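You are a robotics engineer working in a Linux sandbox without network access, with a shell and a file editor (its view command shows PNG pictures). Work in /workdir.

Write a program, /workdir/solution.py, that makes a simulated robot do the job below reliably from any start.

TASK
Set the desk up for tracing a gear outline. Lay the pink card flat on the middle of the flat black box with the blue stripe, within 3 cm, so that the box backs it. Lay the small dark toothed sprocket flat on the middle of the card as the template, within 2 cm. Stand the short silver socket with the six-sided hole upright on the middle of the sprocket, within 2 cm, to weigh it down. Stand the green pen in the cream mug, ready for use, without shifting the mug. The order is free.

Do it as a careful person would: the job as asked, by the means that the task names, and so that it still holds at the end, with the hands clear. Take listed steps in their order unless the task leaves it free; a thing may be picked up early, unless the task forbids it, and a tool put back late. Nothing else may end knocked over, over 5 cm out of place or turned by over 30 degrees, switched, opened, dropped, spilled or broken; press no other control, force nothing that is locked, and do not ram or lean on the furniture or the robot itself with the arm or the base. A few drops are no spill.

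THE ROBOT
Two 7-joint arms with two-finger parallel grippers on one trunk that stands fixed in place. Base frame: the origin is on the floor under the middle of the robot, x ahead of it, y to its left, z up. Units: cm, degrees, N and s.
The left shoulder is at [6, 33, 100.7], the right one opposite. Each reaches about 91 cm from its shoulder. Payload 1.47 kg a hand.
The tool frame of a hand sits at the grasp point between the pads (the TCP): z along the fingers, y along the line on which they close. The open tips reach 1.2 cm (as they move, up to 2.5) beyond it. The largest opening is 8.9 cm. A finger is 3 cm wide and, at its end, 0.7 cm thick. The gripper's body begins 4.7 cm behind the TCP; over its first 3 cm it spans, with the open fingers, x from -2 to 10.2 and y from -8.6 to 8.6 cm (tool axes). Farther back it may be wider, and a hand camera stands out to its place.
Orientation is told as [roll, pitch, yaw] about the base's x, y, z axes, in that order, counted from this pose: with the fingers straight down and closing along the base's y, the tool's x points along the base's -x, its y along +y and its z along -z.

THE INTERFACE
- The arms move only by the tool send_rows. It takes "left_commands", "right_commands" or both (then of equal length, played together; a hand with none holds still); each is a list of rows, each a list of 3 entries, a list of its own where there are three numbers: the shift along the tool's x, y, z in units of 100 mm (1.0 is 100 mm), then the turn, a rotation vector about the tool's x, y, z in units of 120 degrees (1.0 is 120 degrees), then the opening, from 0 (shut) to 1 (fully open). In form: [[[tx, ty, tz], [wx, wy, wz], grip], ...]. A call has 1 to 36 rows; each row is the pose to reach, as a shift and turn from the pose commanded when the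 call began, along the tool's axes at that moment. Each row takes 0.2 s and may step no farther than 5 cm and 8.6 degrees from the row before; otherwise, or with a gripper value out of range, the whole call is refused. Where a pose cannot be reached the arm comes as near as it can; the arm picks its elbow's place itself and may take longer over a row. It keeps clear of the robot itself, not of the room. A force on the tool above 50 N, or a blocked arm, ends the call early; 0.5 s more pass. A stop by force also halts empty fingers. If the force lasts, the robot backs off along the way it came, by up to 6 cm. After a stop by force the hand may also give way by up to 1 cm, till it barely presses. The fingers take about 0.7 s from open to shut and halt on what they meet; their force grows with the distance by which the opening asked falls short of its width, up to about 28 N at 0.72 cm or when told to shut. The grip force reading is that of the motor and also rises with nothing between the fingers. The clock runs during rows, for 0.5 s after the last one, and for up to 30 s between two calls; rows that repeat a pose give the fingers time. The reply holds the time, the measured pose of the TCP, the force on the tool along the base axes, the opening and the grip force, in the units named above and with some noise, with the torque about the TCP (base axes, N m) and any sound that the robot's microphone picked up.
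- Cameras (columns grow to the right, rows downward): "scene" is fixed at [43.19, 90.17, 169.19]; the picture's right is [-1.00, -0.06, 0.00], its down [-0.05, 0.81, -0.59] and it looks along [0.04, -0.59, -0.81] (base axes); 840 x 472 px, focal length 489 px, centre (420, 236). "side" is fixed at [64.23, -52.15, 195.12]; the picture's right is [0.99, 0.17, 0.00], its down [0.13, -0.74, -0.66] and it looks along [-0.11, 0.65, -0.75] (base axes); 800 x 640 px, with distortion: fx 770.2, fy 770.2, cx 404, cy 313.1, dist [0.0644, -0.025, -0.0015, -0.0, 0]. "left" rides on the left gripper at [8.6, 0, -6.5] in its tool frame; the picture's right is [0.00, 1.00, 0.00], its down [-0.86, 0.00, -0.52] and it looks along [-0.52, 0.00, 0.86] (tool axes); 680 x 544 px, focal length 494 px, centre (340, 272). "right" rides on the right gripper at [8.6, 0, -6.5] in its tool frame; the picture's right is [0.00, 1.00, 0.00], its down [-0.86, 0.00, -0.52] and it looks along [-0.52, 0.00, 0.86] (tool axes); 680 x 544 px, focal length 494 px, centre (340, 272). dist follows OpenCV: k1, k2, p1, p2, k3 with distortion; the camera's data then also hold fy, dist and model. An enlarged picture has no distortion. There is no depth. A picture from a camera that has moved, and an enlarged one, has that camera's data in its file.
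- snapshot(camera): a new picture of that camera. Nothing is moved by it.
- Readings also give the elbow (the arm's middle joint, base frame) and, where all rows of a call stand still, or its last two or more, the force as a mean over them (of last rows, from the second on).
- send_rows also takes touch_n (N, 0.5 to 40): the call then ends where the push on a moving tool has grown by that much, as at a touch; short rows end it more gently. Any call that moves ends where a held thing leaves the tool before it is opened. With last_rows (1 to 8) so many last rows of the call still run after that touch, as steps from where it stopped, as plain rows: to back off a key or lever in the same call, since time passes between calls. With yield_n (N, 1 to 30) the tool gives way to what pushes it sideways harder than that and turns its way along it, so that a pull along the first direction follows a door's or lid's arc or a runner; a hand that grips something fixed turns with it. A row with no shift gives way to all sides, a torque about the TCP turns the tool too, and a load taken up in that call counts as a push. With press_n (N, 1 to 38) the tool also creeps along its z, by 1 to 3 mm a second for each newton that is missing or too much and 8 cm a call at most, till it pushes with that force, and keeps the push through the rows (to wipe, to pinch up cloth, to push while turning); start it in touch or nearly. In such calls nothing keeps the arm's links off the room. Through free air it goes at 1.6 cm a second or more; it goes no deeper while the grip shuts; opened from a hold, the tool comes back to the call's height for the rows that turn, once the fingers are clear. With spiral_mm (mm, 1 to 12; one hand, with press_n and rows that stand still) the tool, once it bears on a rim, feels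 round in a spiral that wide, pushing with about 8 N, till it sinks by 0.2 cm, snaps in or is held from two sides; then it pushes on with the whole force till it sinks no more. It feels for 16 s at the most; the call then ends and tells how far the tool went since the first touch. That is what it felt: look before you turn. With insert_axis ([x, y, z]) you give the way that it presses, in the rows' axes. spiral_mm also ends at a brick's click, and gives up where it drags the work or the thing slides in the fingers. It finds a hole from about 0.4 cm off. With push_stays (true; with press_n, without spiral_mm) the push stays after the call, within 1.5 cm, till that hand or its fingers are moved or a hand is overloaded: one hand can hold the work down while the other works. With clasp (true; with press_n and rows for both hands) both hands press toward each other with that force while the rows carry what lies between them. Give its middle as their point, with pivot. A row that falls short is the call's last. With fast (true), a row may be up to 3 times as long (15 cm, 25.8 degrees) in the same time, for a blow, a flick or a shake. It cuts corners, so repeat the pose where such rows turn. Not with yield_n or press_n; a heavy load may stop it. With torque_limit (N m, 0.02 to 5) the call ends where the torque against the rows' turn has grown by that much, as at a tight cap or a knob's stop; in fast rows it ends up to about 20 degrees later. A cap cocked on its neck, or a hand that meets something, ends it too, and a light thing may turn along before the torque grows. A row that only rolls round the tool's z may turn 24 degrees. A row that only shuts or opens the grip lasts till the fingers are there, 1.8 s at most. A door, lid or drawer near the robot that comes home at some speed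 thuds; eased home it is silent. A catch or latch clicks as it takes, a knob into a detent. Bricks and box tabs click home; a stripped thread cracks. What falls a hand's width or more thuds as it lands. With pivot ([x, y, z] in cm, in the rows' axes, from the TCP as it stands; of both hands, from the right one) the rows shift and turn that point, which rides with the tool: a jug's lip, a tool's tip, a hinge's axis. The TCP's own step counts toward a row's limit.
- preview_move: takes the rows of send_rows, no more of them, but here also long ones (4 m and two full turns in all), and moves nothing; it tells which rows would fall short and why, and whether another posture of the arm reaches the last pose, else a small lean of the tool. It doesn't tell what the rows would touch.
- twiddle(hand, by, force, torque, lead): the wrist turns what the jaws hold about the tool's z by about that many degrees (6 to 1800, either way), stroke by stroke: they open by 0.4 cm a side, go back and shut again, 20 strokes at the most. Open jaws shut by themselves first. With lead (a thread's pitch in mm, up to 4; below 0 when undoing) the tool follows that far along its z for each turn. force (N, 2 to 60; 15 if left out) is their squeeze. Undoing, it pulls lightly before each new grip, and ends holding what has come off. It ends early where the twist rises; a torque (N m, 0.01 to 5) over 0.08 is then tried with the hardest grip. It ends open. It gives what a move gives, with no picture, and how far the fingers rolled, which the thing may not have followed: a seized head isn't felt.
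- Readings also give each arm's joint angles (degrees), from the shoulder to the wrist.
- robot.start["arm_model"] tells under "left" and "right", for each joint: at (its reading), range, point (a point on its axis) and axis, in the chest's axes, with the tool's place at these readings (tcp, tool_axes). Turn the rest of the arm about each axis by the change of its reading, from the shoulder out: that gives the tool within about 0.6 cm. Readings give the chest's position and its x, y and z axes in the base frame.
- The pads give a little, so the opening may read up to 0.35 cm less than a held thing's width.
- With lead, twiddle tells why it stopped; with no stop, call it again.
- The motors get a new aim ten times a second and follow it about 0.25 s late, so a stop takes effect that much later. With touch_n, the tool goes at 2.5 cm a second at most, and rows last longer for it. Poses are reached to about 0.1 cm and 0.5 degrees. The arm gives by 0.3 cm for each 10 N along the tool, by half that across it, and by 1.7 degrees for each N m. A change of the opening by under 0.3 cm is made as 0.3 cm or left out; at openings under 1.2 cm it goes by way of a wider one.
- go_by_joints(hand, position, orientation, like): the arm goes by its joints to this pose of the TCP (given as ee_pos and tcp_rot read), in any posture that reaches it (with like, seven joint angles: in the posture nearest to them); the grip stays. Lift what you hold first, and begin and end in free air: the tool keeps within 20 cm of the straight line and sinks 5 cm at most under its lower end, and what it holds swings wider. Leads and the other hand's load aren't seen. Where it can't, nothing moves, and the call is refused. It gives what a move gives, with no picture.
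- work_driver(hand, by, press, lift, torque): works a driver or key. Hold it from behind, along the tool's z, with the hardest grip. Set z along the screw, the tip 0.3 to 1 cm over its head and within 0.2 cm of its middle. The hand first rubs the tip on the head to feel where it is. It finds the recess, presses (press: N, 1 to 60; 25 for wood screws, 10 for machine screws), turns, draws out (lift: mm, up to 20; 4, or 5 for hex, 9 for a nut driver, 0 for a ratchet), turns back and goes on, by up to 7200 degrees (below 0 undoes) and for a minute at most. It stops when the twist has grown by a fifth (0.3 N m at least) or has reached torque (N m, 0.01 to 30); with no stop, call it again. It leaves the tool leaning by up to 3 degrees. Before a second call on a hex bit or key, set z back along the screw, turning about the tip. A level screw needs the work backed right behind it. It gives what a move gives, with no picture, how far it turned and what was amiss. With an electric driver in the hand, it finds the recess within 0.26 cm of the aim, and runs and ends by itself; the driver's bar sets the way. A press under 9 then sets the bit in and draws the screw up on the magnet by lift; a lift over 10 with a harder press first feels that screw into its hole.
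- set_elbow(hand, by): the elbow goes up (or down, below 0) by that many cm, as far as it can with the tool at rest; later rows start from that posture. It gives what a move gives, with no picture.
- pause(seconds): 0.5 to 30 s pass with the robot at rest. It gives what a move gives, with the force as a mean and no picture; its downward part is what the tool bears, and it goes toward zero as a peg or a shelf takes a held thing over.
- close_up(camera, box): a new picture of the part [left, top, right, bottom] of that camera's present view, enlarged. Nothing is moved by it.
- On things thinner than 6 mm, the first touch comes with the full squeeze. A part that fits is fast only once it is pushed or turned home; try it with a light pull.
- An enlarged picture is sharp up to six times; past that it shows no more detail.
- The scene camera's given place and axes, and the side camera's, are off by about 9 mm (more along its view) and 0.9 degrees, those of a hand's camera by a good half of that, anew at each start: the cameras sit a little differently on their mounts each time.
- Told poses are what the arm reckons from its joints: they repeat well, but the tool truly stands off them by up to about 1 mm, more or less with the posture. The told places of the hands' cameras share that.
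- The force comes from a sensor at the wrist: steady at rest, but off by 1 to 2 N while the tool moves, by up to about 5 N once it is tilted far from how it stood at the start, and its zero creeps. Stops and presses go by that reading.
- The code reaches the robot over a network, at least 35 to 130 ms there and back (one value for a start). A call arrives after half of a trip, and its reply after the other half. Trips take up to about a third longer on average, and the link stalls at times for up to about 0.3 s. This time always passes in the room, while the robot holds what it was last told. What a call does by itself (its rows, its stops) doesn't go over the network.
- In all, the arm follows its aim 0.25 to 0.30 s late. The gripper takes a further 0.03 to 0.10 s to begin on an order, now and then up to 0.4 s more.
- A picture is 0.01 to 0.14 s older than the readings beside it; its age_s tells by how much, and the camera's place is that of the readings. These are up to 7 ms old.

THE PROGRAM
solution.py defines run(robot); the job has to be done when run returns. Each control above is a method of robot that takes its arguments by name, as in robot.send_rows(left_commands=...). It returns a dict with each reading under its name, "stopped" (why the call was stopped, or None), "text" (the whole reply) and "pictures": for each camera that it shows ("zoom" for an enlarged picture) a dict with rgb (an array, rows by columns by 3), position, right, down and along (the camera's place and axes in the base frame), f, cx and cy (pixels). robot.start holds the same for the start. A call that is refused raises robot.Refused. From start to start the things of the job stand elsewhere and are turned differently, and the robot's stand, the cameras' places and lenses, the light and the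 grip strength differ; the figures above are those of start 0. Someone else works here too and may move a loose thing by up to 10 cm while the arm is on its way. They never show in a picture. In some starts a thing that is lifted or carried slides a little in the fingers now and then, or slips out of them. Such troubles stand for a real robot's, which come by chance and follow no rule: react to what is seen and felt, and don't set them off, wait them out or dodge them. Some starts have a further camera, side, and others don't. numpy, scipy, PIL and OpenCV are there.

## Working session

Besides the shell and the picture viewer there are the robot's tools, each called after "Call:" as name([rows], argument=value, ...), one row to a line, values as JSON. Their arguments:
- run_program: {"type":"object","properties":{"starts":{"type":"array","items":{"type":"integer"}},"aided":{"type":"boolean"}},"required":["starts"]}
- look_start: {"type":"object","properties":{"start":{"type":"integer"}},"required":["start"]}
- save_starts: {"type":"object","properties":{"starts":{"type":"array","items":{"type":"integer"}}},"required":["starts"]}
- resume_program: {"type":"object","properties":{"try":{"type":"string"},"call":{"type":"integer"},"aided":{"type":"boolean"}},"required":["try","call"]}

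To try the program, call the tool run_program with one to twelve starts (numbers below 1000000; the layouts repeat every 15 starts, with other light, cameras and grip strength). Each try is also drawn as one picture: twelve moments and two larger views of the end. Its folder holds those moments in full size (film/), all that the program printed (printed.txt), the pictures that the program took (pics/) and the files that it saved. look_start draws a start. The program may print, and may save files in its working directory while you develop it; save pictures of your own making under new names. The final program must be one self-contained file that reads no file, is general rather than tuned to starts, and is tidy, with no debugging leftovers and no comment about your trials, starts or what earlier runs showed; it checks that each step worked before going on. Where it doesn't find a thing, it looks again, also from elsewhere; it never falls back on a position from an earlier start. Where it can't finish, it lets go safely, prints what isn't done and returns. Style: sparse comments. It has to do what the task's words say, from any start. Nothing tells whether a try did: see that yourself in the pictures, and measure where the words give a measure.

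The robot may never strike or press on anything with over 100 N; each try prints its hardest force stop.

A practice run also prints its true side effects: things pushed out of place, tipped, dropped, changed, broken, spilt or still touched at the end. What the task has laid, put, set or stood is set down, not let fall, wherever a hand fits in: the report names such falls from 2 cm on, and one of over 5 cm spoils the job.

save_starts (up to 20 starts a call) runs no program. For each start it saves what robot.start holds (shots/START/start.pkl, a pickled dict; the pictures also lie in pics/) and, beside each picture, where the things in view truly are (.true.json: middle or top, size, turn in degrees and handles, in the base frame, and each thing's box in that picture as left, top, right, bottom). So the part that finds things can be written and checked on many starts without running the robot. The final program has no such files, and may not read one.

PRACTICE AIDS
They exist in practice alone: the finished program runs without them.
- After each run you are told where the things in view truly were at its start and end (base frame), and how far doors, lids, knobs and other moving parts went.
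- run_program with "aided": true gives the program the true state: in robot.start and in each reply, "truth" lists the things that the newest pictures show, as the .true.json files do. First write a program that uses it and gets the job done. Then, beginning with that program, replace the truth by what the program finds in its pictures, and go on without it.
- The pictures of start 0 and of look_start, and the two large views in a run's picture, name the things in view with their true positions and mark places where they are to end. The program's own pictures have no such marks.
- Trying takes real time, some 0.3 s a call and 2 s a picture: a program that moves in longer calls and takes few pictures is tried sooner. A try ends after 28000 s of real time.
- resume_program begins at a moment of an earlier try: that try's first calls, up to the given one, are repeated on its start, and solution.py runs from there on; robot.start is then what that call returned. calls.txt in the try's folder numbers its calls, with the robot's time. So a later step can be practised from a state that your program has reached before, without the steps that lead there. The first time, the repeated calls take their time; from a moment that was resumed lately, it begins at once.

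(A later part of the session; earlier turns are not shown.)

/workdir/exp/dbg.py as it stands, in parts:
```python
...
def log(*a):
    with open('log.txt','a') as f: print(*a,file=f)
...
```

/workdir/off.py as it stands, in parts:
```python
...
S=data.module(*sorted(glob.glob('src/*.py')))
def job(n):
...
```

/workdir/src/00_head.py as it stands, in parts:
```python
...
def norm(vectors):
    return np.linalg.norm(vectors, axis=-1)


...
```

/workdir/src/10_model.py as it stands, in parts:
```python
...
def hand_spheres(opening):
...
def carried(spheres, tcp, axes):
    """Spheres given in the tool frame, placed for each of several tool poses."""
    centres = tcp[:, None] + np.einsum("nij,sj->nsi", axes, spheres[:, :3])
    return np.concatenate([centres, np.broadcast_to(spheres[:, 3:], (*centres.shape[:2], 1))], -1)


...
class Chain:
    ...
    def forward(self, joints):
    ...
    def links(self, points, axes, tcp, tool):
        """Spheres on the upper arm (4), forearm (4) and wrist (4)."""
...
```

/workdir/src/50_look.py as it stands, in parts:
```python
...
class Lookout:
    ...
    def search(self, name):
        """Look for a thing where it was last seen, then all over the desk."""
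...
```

```bash
cd /workdir && cat t11.py; grep -h -i "refus" runs/02*/log.txt | sed 's/[0-9.-]\+/N/g' | sort | uniq -c | sort -rn | head; OMP_NUM_THREADS=1 python3 t11.py 2>&1 | cut -c1-220 | head -90
```

```text
from off import *
import re
JJ={}
def parts(n,side,q,op):
    if n not in JJ: JJ[n]=job(n)
    J,R=JJ[n]; a=J.arms[side=='right']
    q=np.atleast_2d(np.array(q,float)); tcp,tool,points,axes=a.chain.forward(q); links=a.chain.links(points,axes,tcp,tool)
    hand=S.carried(np.vstack([S.hand_spheres(op),[0,0,0,op/2+2]]),tcp,tool); whole=np.concatenate([links,hand],1)[0]
    mast=S.norm(whole[:,:2]-[-10,0])-3-whole[:,3]; plate=S.box_distance(whole[:,:3]-[2,0,37],np.array([15.5,47,37]))-whole[:,3]
    o=a.other.spheres(); D=S.norm(whole[:,None,:3]-o[None,:,:3])-whole[:,None,3]-o[None,:,3]; i,j=np.unravel_index(D.argmin(),D.shape)
    return D.min(),mast.min(),plate.min(),'mast %4.1f(%2d) plate %4.1f other %4.1f(%2d,%2d) self %4.1f wrist %s'%(mast.min(),mast.argmin(),plate.min(),D.min(),i,j,S.sphere_gap(hand,links[:,:6])[0],points[0,5])
ok=[];bad=[]
for f in sorted(glob.glob('runs/02[01]*/log.txt')):
    n=int(f.split('start')[1].split('/')[0]); L=open(f).read().split('\n'); cur={}; side=None
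    for k,l in enumerate(L):
        m=re.match(r'(\d+) t\S+ (\S+) (\w+) .* op (\S+) .* q (\[[^]]*\])',l)
        if m:
            cur[m[3]]=(eval(m[5]),float(m[4])); side=m[3]
            if m[2]=='go_by' and 'STOP' not in l: ok.append((parts(n,side,*cur[side]),n,side,cur[side][0]))
        elif 'REFUSED' in l and 'refused a move' in L[k+1] and '[' in l:
            side=re.search('the (\w+) arm',L[k+1])[1]; g=[float(x) for x in l.split('[')[1].strip(' ]').split()]
            print(n,l.split()[0],side,'from',cur[side][0],parts(n,side,*cur[side])[3]); print('        to',np.array(g,int).tolist(),parts(n,side,g,cur[side][1])[3])
for key in(0,1):
    print('accepted')
    for p,n,s,q in sorted(ok,key=lambda o:o[0][key])[:9]: print(n,s,q,p[3])
      7 N go_by_joints REFUSED it found no way there; nothing moved [  N   N   N  N N   N   N]
      7 N go_by_joints REFUSED it found no way there; nothing moved [  N   N   N  N  N  N N]
      5 N go_by_joints REFUSED it found no way there; nothing moved [  N   N   N  N N  N N]
      5 !! lay the right arm refused a move: it found no way there; nothing moved
      5 !! lay the left arm refused a move: it found no way there; nothing moved
      5 !! advance the right arm refused a move: it found no way there; nothing moved
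      5 !! advance the left arm refused a move: it found no way there; nothing moved
      4 N go_by_joints REFUSED it found no way there; nothing moved [ N  N  N N N  N  N]
      4 N go_by_joints REFUSED it found no way there; nothing moved [ N  N   N N N  N  N]
      3 N go_by_joints REFUSED it found no way there; nothing moved [  N   N   N  N N   N  N]
/workdir/t11.py:21: SyntaxWarning: invalid escape sequence '\w'
  side=re.search('the (\w+) arm',L[k+1])[1]; g=[float(x) for x in l.split('[')[1].strip(' ]').split()]
3 73 left from [56, 50, 49, 111, -108, 121, -126] mast  7.4( 9) plate 10.4 other  3.6( 8, 0) self 15.8 wrist [  0.8 -13.3  96.2]
        to [53, 45, 46, 111, -102, 116, -116] mast 10.8( 9) plate 11.9 other  2.3( 8, 0) self 17.5 wrist [  5.2 -13.7  98.2]
3 75 left from [56, 50, 49, 111, -108, 121, -126] mast  7.4( 9) plate 10.4 other  3.6( 8, 0) self 15.8 wrist [  0.8 -13.3  96.2]
        to [48, 43, 50, 113, -103, 116, -127] mast 11.4( 9) plate 13.9 other  2.8(28, 0) self 16.9 wrist [  6.4 -13.  100.1]
3 79 left from [56, 50, 49, 111, -108, 121, -126] mast  7.4( 9) plate 10.4 other  3.6( 8, 0) self 15.8 wrist [  0.8 -13.3  96.2]
        to [56, 46, 47, 112, -103, 116, -129] mast  8.0( 9) plate 10.8 other  3.3( 8, 0) self 16.6 wrist [  1.9 -13.1  97.5]
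3 83 left from [56, 50, 49, 111, -108, 121, -126] mast  7.4( 9) plate 10.4 other  3.6( 8, 0) self 15.8 wrist [  0.8 -13.3  96.2]
        to [57, 46, 45, 112, -104, 116, -128] mast  8.3( 9) plate 10.6 other  3.3( 8, 0) self 16.8 wrist [  2.3 -13.1  96.8]
3 118 left from [66, 24, 18, 109, -71, 114, -128] mast 14.4( 7) plate 23.7 other  3.4(28, 0) self 17.3 wrist [ 13.1 -13.4 108.4]
        to [72, 30, 19, 113, -76, 114, -131] mast 10.2( 7) plate 16.6 other  3.0(28, 0) self 16.9 wrist [  7.3 -13.  101.8]
5 93 right from [64, 37, 20, 114, -112, 90, -123] mast 15.1( 3) plate 11.3 other  5.2( 9, 0) self 20.8 wrist [12.8 11.9 96.2]
        to [63, 31, 21, 115, -111, 88, -127] mast 14.7( 7) plate 15.9 other  5.0(28, 0) self 20.8 wrist [ 12.8  11.7 100.4]
5 133 right from [50, 16, 30, 115, -109, 88, 43] mast 15.9( 7) plate 28.6 other  6.9(28, 0) self 20.8 wrist [ 15.9   9.6 112.3]
        to [55, 18, 28, 115, -112, 87, 44] mast 14.4( 7) plate 27.2 other  5.0(28, 0) self 20.8 wrist [ 13.7  10.4 110.7]
5 137 right from [55, 18, 26, 115, -109, 88, 45] mast 15.4( 7) plate 27.1 other  5.6(28, 0) self 20.8 wrist [ 15.1  10.2 110.5]
        to [60, 21, 22, 115, -108, 87, 48] mast 14.9( 7) plate 24.2 other  4.4(28, 0) self 20.8 wrist [ 14.2  10.8 107.9]
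5 142 right from [62, 26, 24, 116, -110, 90, -16] mast 13.2( 7) plate 16.8 other  3.7(28, 0) self 20.8 wrist [ 11.4  11.3 104. ]
        to [62, 30, 26, 117, -112, 92, -37] mast 12.4( 7) plate 12.4 other  4.8(28, 0) self 20.9 wrist [ 10.   11.2 100.9]
7 81 left from [84, 30, 6, 123, -92, 93, 62] mast  7.8( 7) plate 10.4 other  7.1( 8, 0) self 20.8 wrist [ 6.4 -8.7 96.6]
        to [80, 30, 6, 116, -86, 89, 54] mast 10.4( 4) plate 12.9 other  4.8(28, 0) self 20.8 wrist [  9.7 -11.6  99.5]
8 100 left from [74, 23, 3, 112, -58, 81, 46] mast 14.1( 4) plate 16.5 other  4.2(28, 0) self 20.6 wrist [ 16.6 -11.7 106.9]
        to [77, 25, 4, 115, -69, 85, 50] mast 12.5( 4) plate 15.7 other  3.5(28, 0) self 20.7 wrist [ 13.4 -11.5 103.8]
8 107 left from [67, 30, 19, 114, -74, 94, 50] mast 13.3( 7) plate 13.0 other  3.2(28, 0) self 20.8 wrist [ 11.2 -12.3 101.4]
        to [65, 32, 25, 116, -79, 99, 52] mast 11.4( 7) plate 11.5 other  4.5(28, 0) self 20.5 wrist [  8.5 -11.7  99.8]
accepted
13 right [98, 49, 4, 104, -91, 93, -117] mast  0.6( 4) plate  1.5 other  1.5(23, 3) self 20.8 wrist [-3.5 14.1 89. ]
9 left [93, 44, 10, 115, -92, 97, 69] mast  1.3( 7) plate  1.6 other  1.8(24, 3) self 20.6 wrist [-3.1 -9.8 89.3]
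2 left [93, 48, 10, 106, -94, 96, -116] mast  2.4( 4) plate  1.8 other  2.2(23, 3) self 20.7 wrist [ -3.4 -13.4  89.5]
13 right [98, 44, -4, 106, -86, 91, -118] mast  2.2( 4) plate  6.6 other  2.7( 9, 0) self 20.8 wrist [ 2.1 14.8 92.4]
7 left [62, 41, 41, 128, -113, 109, 64] mast  2.8(10) plate  5.7 other  2.8(24, 2) self 18.9 wrist [-1.1 -5.3 93.2]
3 left [79, 59, 36, 99, -96, 121, -116] mast  3.0( 7) plate  1.4 other  2.8(22, 3) self 16.4 wrist [ -8.9 -14.6  89. ]
7 left [63, 49, 39, 125, -116, 112, 67] mast  3.2(10) plate  1.4 other  3.0(24, 3) self 18.3 wrist [-0.9 -5.7 89.1]
8 left [67, 30, 19, 114, -74, 94, 50] mast 13.3( 7) plate 13.0 other  3.2(28, 0) self 20.8 wrist [ 11.2 -12.3 101.4]
7 left [85, 23, 2, 118, -64, 87, 58] mast  9.5( 7) plate 12.8 other  3.2(28, 0) self 20.8 wrist [  8.5 -10.8 103.9]
accepted
13 right [98, 49, 4, 104, -91, 93, -117] mast  0.6( 4) plate  1.5 other  1.5(23, 3) self 20.8 wrist [-3.5 14.1 89. ]
7 left [93, 45, 11, 114, -82, 101, 70] mast  1.0( 7) plate  1.0 other  4.6(24, 3) self 20.3 wrist [ -3.8 -10.   89. ]
7 left [94, 45, 10, 113, -83, 101, 69] mast  1.1( 7) plate  1.6 other  3.9(24, 3) self 20.3 wrist [ -4.  -10.4  89.3]
9 left [93, 44, 10, 115, -92, 97, 69] mast  1.3( 7) plate  1.6 other  1.8(24, 3) self 20.6 wrist [-3.1 -9.8 89.3]
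13 left [92, 45, 12, 113, -83, 102, 69] mast  1.4( 7) plate  1.6 other  4.2(24, 3) self 20.1 wrist [ -3.8 -10.5  89.5]
3 right [79, 46, 24, 115, -48, 117, 87] mast  1.6( 8) plate  1.5 other  9.3( 9, 0) self 17.1 wrist [-2.  10.2 89.9]
13 right [98, 44, -4, 106, -86, 91, -118] mast  2.2( 4) plate  6.6 other  2.7( 9, 0) self 20.8 wrist [ 2.1 14.8 92.4]
2 left [93, 48, 10, 106, -94, 96, -116] mast  2.4( 4) plate  1.8 other  2.2(23, 3) self 20.7 wrist [ -3.4 -13.4  89.5]
3 left [65, 31, 42, 116, -87, 112, -114] mast  2.8( 7) plate 15.5 other  3.7( 8, 4) self 18.3 wrist [ -2.7 -10.8 103.8]
```

```bash
cd /workdir && cat exp/dbg.py exp/full.py exp/sp.py fake.py; ls runs/021_start7 runs/021_start7/film
```

```text
# ---- development only
import time as _time
np.set_printoptions(precision=2,suppress=True,linewidth=220)
_LOG=[]
def log(*a):
    with open('log.txt','a') as f: print(*a,file=f)
class Spy:
    def __init__(s,r): s.r=r; s.start=r.start; s.Refused=r.Refused; s.n=0; s.truth={}; s.upd(r.start)
    def upd(s,rep):
        for t in rep.get('truth') or []: s.truth[t['name']]=t
    def __getattr__(s,k):
        f=getattr(s.r,k)
        def g(**kw):
            s.n+=1
            try: rep=f(**kw)
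            except s.Refused as e: log(s.n,k,'REFUSED',e,np.round(kw.get('like',0))); raise
            s.upd(rep)
            h=kw.get('hand') or ('left' if 'left_commands' in kw else 'right' if 'right_commands' in kw else kw.get('camera'))
            o={a:b for a,b in kw.items() if not a.endswith('commands') and a not in('position','orientation','like','hand','camera')}
            if k in('snapshot','close_up'):
                log(s.n,k,h,' | '.join('%s %s y%s t%s'%(t['name'].split()[-1],t['centre'],t['yaw'],t['tilt']) for t in rep.get('truth') or [] if 'yaw' in t and 'binder' not in t['name']))
            elif k=='pause': log(s.n,'pause',kw)
            else: log(s.n,'t%.1f'%rep['time'],k[:5],h,len(kw.get(h+'_commands',[])),o,rep[h+'_ee_pos'],rep[h+'_tcp_rot'],'F',rep[h+'_ft_force'],'op',rep[h+'_opening'],rep[h+'_finger_force'],'q',np.round(rep[h+'_joint angles']).astype(int).tolist(),'STOP '+rep['stopped'] if rep['stopped'] else '',('like %s %s'%(np.round(kw['like']).astype(int).tolist(),np.round(kw['position'],1))) if 'like' in kw and (rep['stopped'] or abs(np.array(kw['like'])-rep[h+'_joint angles']).max()>4) else '')
            return rep
        return g
def _trace(cls,name,show=lambda r:''):
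    f=getattr(cls,name)
    def g(self,*a,**k):
        t=_time.process_time(); log('>>',name,*[x for x in a if isinstance(x,(str,Thing))])
        try: r=f(self,*a,**k)
        except Setback as e: log('!!',name,e); raise
        log('<<',name,'%.1fs'%(_time.process_time()-t),show(r)); return r
    setattr(cls,name,g)
def _ap(a): return 'cost %.1f z%s q%s'%(a.cost,a.poses[-1][1][:,2],np.round(a.joints).astype(int).tolist())
def _plan(r): return r and (r[-2].side,_ap(r[-1]))
for _n in('sight','search'): _trace(Job,_n,str)
for _n in('plan_grasp','plan_pinch'): _trace(Job,_n,_plan)
for _n in('survey','stand_pen','lay','stack','slide','grasp','slide_to_edge','set_aside','set_down','lay_down','recover','check','put_down','note_slip','let_go','advance'): _trace(Job,_n)
_trace(Job,'_feel_desk',str)
def guarded(f):
    def run(robot):
        import traceback
        try: f(Spy(robot))
        except Exception as e: log(traceback.format_exc()); print('ENDED BY',repr(e)[:150])
    return run
_gw=green_within_rim
def green_within_rim(p,m): r=_gw(p,m); log('green',r); return r
run=guarded(run)
@guarded
def run(robot):
    job=Job(robot); job.room.pen_in_mug=False
    job.undone=lambda: [s for s in Job.undone(job) if s in('survey','card','sprocket')]
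    print(job.work())
"""Kinematic stand-in for the robot, for checking plans offline."""
import pickle,json,glob,numpy as np
from scipy.spatial.transform import Rotation as Rot
class Refused(Exception): pass
class Fake:
    Refused=Refused
    def __init__(s,n,S):
        s.S=S; s.start=pickle.load(open(f'/workdir/shots/{n}/start.pkl','rb')); s.st={k:v for k,v in s.start.items() if k not in('pictures','arm_model')}
        s.ch={h:S.Chain(s.start,h) for h in('left','right')}; s.log=[]
    def set(s,h,q):
        p,R=(a[0] for a in s.ch[h].forward(q)[:2]); s.st[h+'_joint angles']=list(q); s.st[h+'_ee_pos']=list(p); s.st[h+'_tcp_rot']=list(Rot.from_matrix(R@s.S.FINGERS_DOWN).as_euler('xyz',degrees=True))
    def go_by_joints(s,hand,position,orientation,like):
        d=abs(np.array(like)-s.st[hand+'_joint angles']).max(); s.st['time']+=.7+d/50; s.set(hand,np.array(like)); s.log.append(('hop',hand,np.round(like))); return dict(s.st,stopped=None)
    def snapshot(s,camera): return dict(s.st,pictures={})
runs/021_start7:
calls.txt
film
film.png
log.txt
pics
printed.txt
solution.py

runs/021_start7/film:
00_0s.png
01_37s.png
02_67s.png
03_87s.png
04_126s.png
05_159s.png
06_202s.png
07_264s.png
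08_333s.png
09_418s.png
10_536s.png
11_649s.png
```

```bash
cd /workdir && cat > t13.py <<'EOF'
from off import *
import re
JJ={}
def parts(n,side,q,op):
    if n not in JJ: JJ[n]=job(n)
    J,R=JJ[n]; a=J.arms[side=='right']
    q=np.atleast_2d(np.array(q,float)); tcp,tool,points,axes=a.chain.forward(q); links=a.chain.links(points,axes,tcp,tool)
    hand=S.carried(np.vstack([S.hand_spheres(op),[0,0,0,op/2+2]]),tcp,tool); whole=np.concatenate([links,hand],1)[0]
    _,_,p,ax=a.other.chain.forward(a.other.resting); u=ax[0,1]*np.sign(ax[0,1,1])*-a.other.sign
    return np.array([(S.norm(whole[:,:3]-(a.other.chain.shoulder+u*d))-whole[:,3]).min() for d in (0,4,7,10,13)])
ok=[];bad=[]
for f in sorted(glob.glob('runs/02[01]*/log.txt')):
    n=int(f.split('start')[1].split('/')[0]); L=open(f).read().split('\n'); cur={}; side=None
    for k,l in enumerate(L):
        m=re.match(r'(\d+) t\S+ (\S+) (\w+) .* op (\S+) .* q (\[[^]]*\])',l)
        if m:
            prev=cur.get(m[3]); cur[m[3]]=(eval(m[5]),float(m[4])); side=m[3]
            if m[2]=='go_by' and 'STOP' not in l and prev: ok.append((parts(n,side,*cur[side]),parts(n,side,*prev),n,side,m[1]))
        elif 'REFUSED' in l and 'refused a move' in L[k+1] and '[' in l:
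            side=re.search(r'the (\w+) arm',L[k+1])[1]; g=[float(x) for x in l.split('[')[1].strip(' ]').split()]
            print(n,l.split()[0],side,'from',parts(n,side,*cur[side]),'to',parts(n,side,g,cur[side][1]))
for s in('left','right'):
    print('accepted',s)
    for p,f,n,_,c in sorted([o for o in ok if o[3]==s],key=lambda o:min(o[0][2],o[1][2]))[:22]: print(n,c,'from',f,'to',p)
EOF
OMP_NUM_THREADS=1 python3 t13.py
```

```text
3 73 left from [13.1 10.7  9.4  7.6  6. ] to [11.8  8.5  6.4  4.8  4.1]
3 75 left from [13.1 10.7  9.4  7.6  6. ] to [12.3  9.3  7.   5.1  3.9]
3 79 left from [13.1 10.7  9.4  7.6  6. ] to [12.8 10.1  8.6  7.6  5.8]
3 83 left from [13.1 10.7  9.4  7.6  6. ] to [12.8 10.1  8.5  7.5  6.2]
3 118 left from [12.9  9.   6.   3.1  0.3] to [12.5  9.1  6.8  5.   3.4]
5 93 right from [14.7 10.9  8.   5.2  2.7] to [14.5 11.   8.3  5.5  2.9]
5 133 right from [16.4 12.7 10.   7.4  5.1] to [14.5 10.7  8.   5.5  3.3]
5 137 right from [15.1 11.3  8.5  5.8  3.3] to [13.9 10.   7.1  4.2  1.6]
5 142 right from [13.2  9.5  6.8  4.1  1.4] to [14.3 10.7  8.   5.6  3.5]
7 81 left from [16.6 13.3 10.9  8.9  7.3] to [14.3 10.6  7.8  5.2  3. ]
8 100 left from [13.7  9.7  6.8  3.8  1. ] to [13.   9.1  6.2  3.4  0.8]
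8 107 left from [12.7  9.1  6.6  4.4  2.9] to [14.  10.5  7.8  5.3  3.1]
accepted left
8 103 from [13.7  9.7  6.8  3.8  1. ] to [12.8  8.8  5.9  2.9  0. ]
8 104 from [12.8  8.8  5.9  2.9  0. ] to [12.8  9.   6.2  3.7  1.5]
3 116 from [30.1 27.  24.8 22.7 20.7] to [12.9  9.   6.   3.1  0.3]
3 119 from [12.9  9.   6.   3.1  0.3] to [18.9 15.  12.   9.2  6.4]
8 106 from [12.8  9.   6.2  3.7  1.5] to [12.7  9.1  6.6  4.4  2.9]
8 108 from [12.7  9.1  6.6  4.4  2.9] to [13.4  9.9  7.5  5.4  4. ]
8 99 from [16.5 12.9 10.3  7.9  5.8] to [13.7  9.7  6.8  3.8  1. ]
7 104 from [14.2 10.4  7.6  4.9  2.5] to [12.7  9.3  6.9  5.   3.7]
7 105 from [12.7  9.3  6.9  5.   3.7] to [16.3 13.1 11.   9.2  7.3]
3 65 from [14.9 11.3  8.8  6.4  4.5] to [13.6  9.8  7.1  4.6  2.7]
3 66 from [13.6  9.8  7.1  4.6  2.7] to [18.1 16.1 14.5 13.1 12.3]
5 192 from [14.4 10.4  7.5  4.5  1.7] to [15.2 11.5  8.9  6.4  4.3]
8 109 from [13.4  9.9  7.5  5.4  4. ] to [15.6 13.  11.5 10.5 10. ]
7 103 from [23.  19.5 17.  14.5 11.9] to [14.2 10.4  7.6  4.9  2.5]
2 94 from [13.5 10.2  8.   6.1  4.9] to [19.  15.5 12.9 10.1  7.6]
3 114 from [13.7 10.3  8.   6.2  5.3] to [26.2 23.3 20.6 17.7 14.7]
9 124 from [27.7 24.  21.2 18.6 16.1] to [13.4 10.3  8.4  7.1  5.7]
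9 125 from [13.4 10.3  8.4  7.1  5.7] to [18.5 16.9 16.3 14.9 13.2]
6 37 from [23.4 19.6 16.8 14.1 11.4] to [14.7 11.1  8.6  6.4  4.6]
6 38 from [14.7 11.1  8.6  6.4  4.6] to [15.7 13.5 12.4 11.8 11.7]
3 120 from [18.9 15.  12.   9.2  6.4] to [15.5 11.6  8.7  5.9  3.4]
3 121 from [15.5 11.6  8.7  5.9  3.4] to [14.9 12.  10.1  8.7  7.9]
accepted right
5 139 from [15.1 11.3  8.5  5.8  3.3] to [13.2  9.4  6.7  4.1  1.3]
5 141 from [13.2  9.4  6.7  4.1  1.3] to [13.2  9.5  6.8  4.1  1.4]
5 143 from [13.2  9.5  6.8  4.1  1.4] to [15.8 13.1 11.4 10.1  9.3]
5 86 from [26.8 23.1 20.4 17.8 15.2] to [14.1 10.1  7.2  4.3  1.5]
5 87 from [14.1 10.1  7.2  4.3  1.5] to [14.1 10.9  8.8  6.5  4.6]
5 149 from [14.2 10.3  7.5  4.7  2.2] to [14.9 11.   8.1  5.3  2.6]
13 65 from [13.5 10.   7.5  5.4  3.9] to [19.3 15.7 13.  10.5  8.2]
13 72 from [13.4 10.1  7.8  6.   4.8] to [15.3 11.9  9.6  7.1  4.6]
5 94 from [14.7 10.9  8.   5.2  2.7] to [15.5 11.5  8.5  5.5  2.5]
5 150 from [14.9 11.   8.1  5.3  2.6] to [23.  19.3 16.7 14.2 11.8]
5 136 from [16.4 12.7 10.   7.4  5.1] to [15.1 11.3  8.5  5.8  3.3]
5 95 from [15.5 11.5  8.5  5.5  2.5] to [15.  11.8  9.7  7.9  6.6]
13 66 from [19.3 15.7 13.  10.5  8.2] to [12.2  9.9  8.8  8.2  8.4]
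13 67 from [12.2  9.9  8.8  8.2  8.4] to [16.6 15.3 14.1 12.7 11.9]
5 88 from [14.1 10.9  8.8  6.5  4.6] to [16.2 14.  12.8 10.8  9.2]
9 63 from [16.3 12.5  9.7  7.   4.5] to [13.8 10.9  9.   6.8  5.1]
9 64 from [13.8 10.9  9.   6.8  5.1] to [20.4 17.5 15.6 14.1 12.4]
5 102 from [14.5 11.3  9.2  7.5  6.4] to [24.3 20.9 18.4 16.2 14.1]
9 69 from [15.7 12.   9.3  6.8  4.6] to [21.2 17.3 14.4 11.5  8.7]
13 73 from [15.3 11.9  9.6  7.1  4.6] to [18.1 14.4 11.7  9.2  6.9]
9 62 from [26.  22.2 19.3 16.6 13.9] to [16.3 12.5  9.7  7.   4.5]
5 132 from [19.4 15.8 13.1 10.7  8.4] to [16.4 12.7 10.   7.4  5.1]
```

View /workdir/runs/021_start7/film.png

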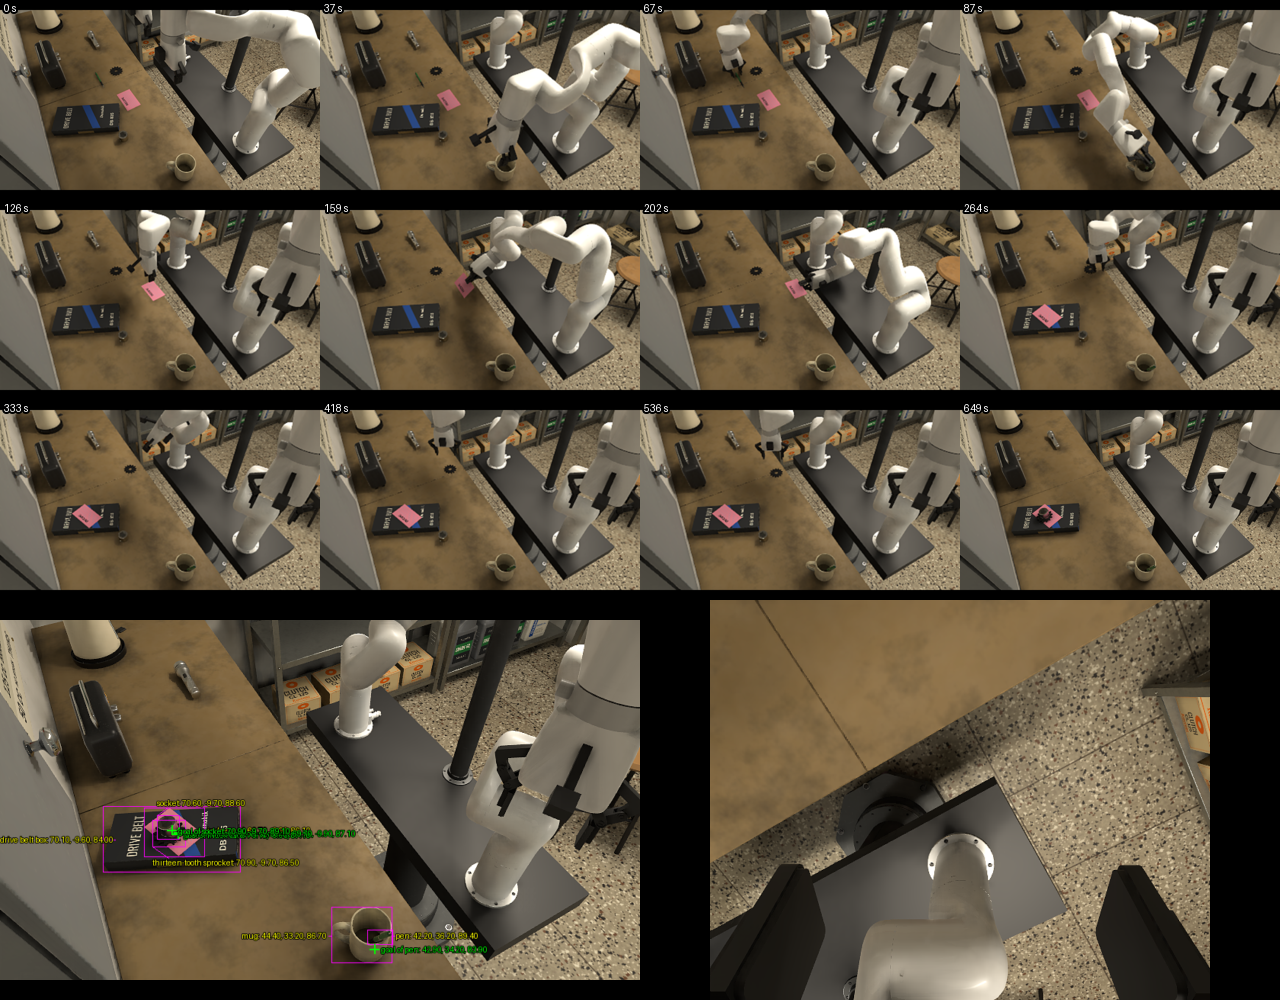

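```bash
cd /workdir && cp -r src src_bak3 && cat ed.py && python3 - <<'EOF'
from ed import *
import inspect, ed
print(inspect.signature(sub), inspect.signature(cut))
EOF
```

```text
def sub(f,a,b):
    f='/workdir/src/'+f if '/' not in f else f
    s=open(f).read(); assert s.count(a)==1,(f,a,s.count(a)); open(f,'w').write(s.replace(a,b))
def cut(f,a,b,new):
    "replace from the start of a up to the start of b"
    f='/workdir/src/'+f if '/' not in f else f
    s=open(f).read(); assert s.count(a)==1,(f,a,s.count(a)); i=s.index(a); j=s.index(b,i+1) if b else len(s); open(f,'w').write(s[:i]+new+s[j:])
(f, a, b) (f, a, b, new)
```

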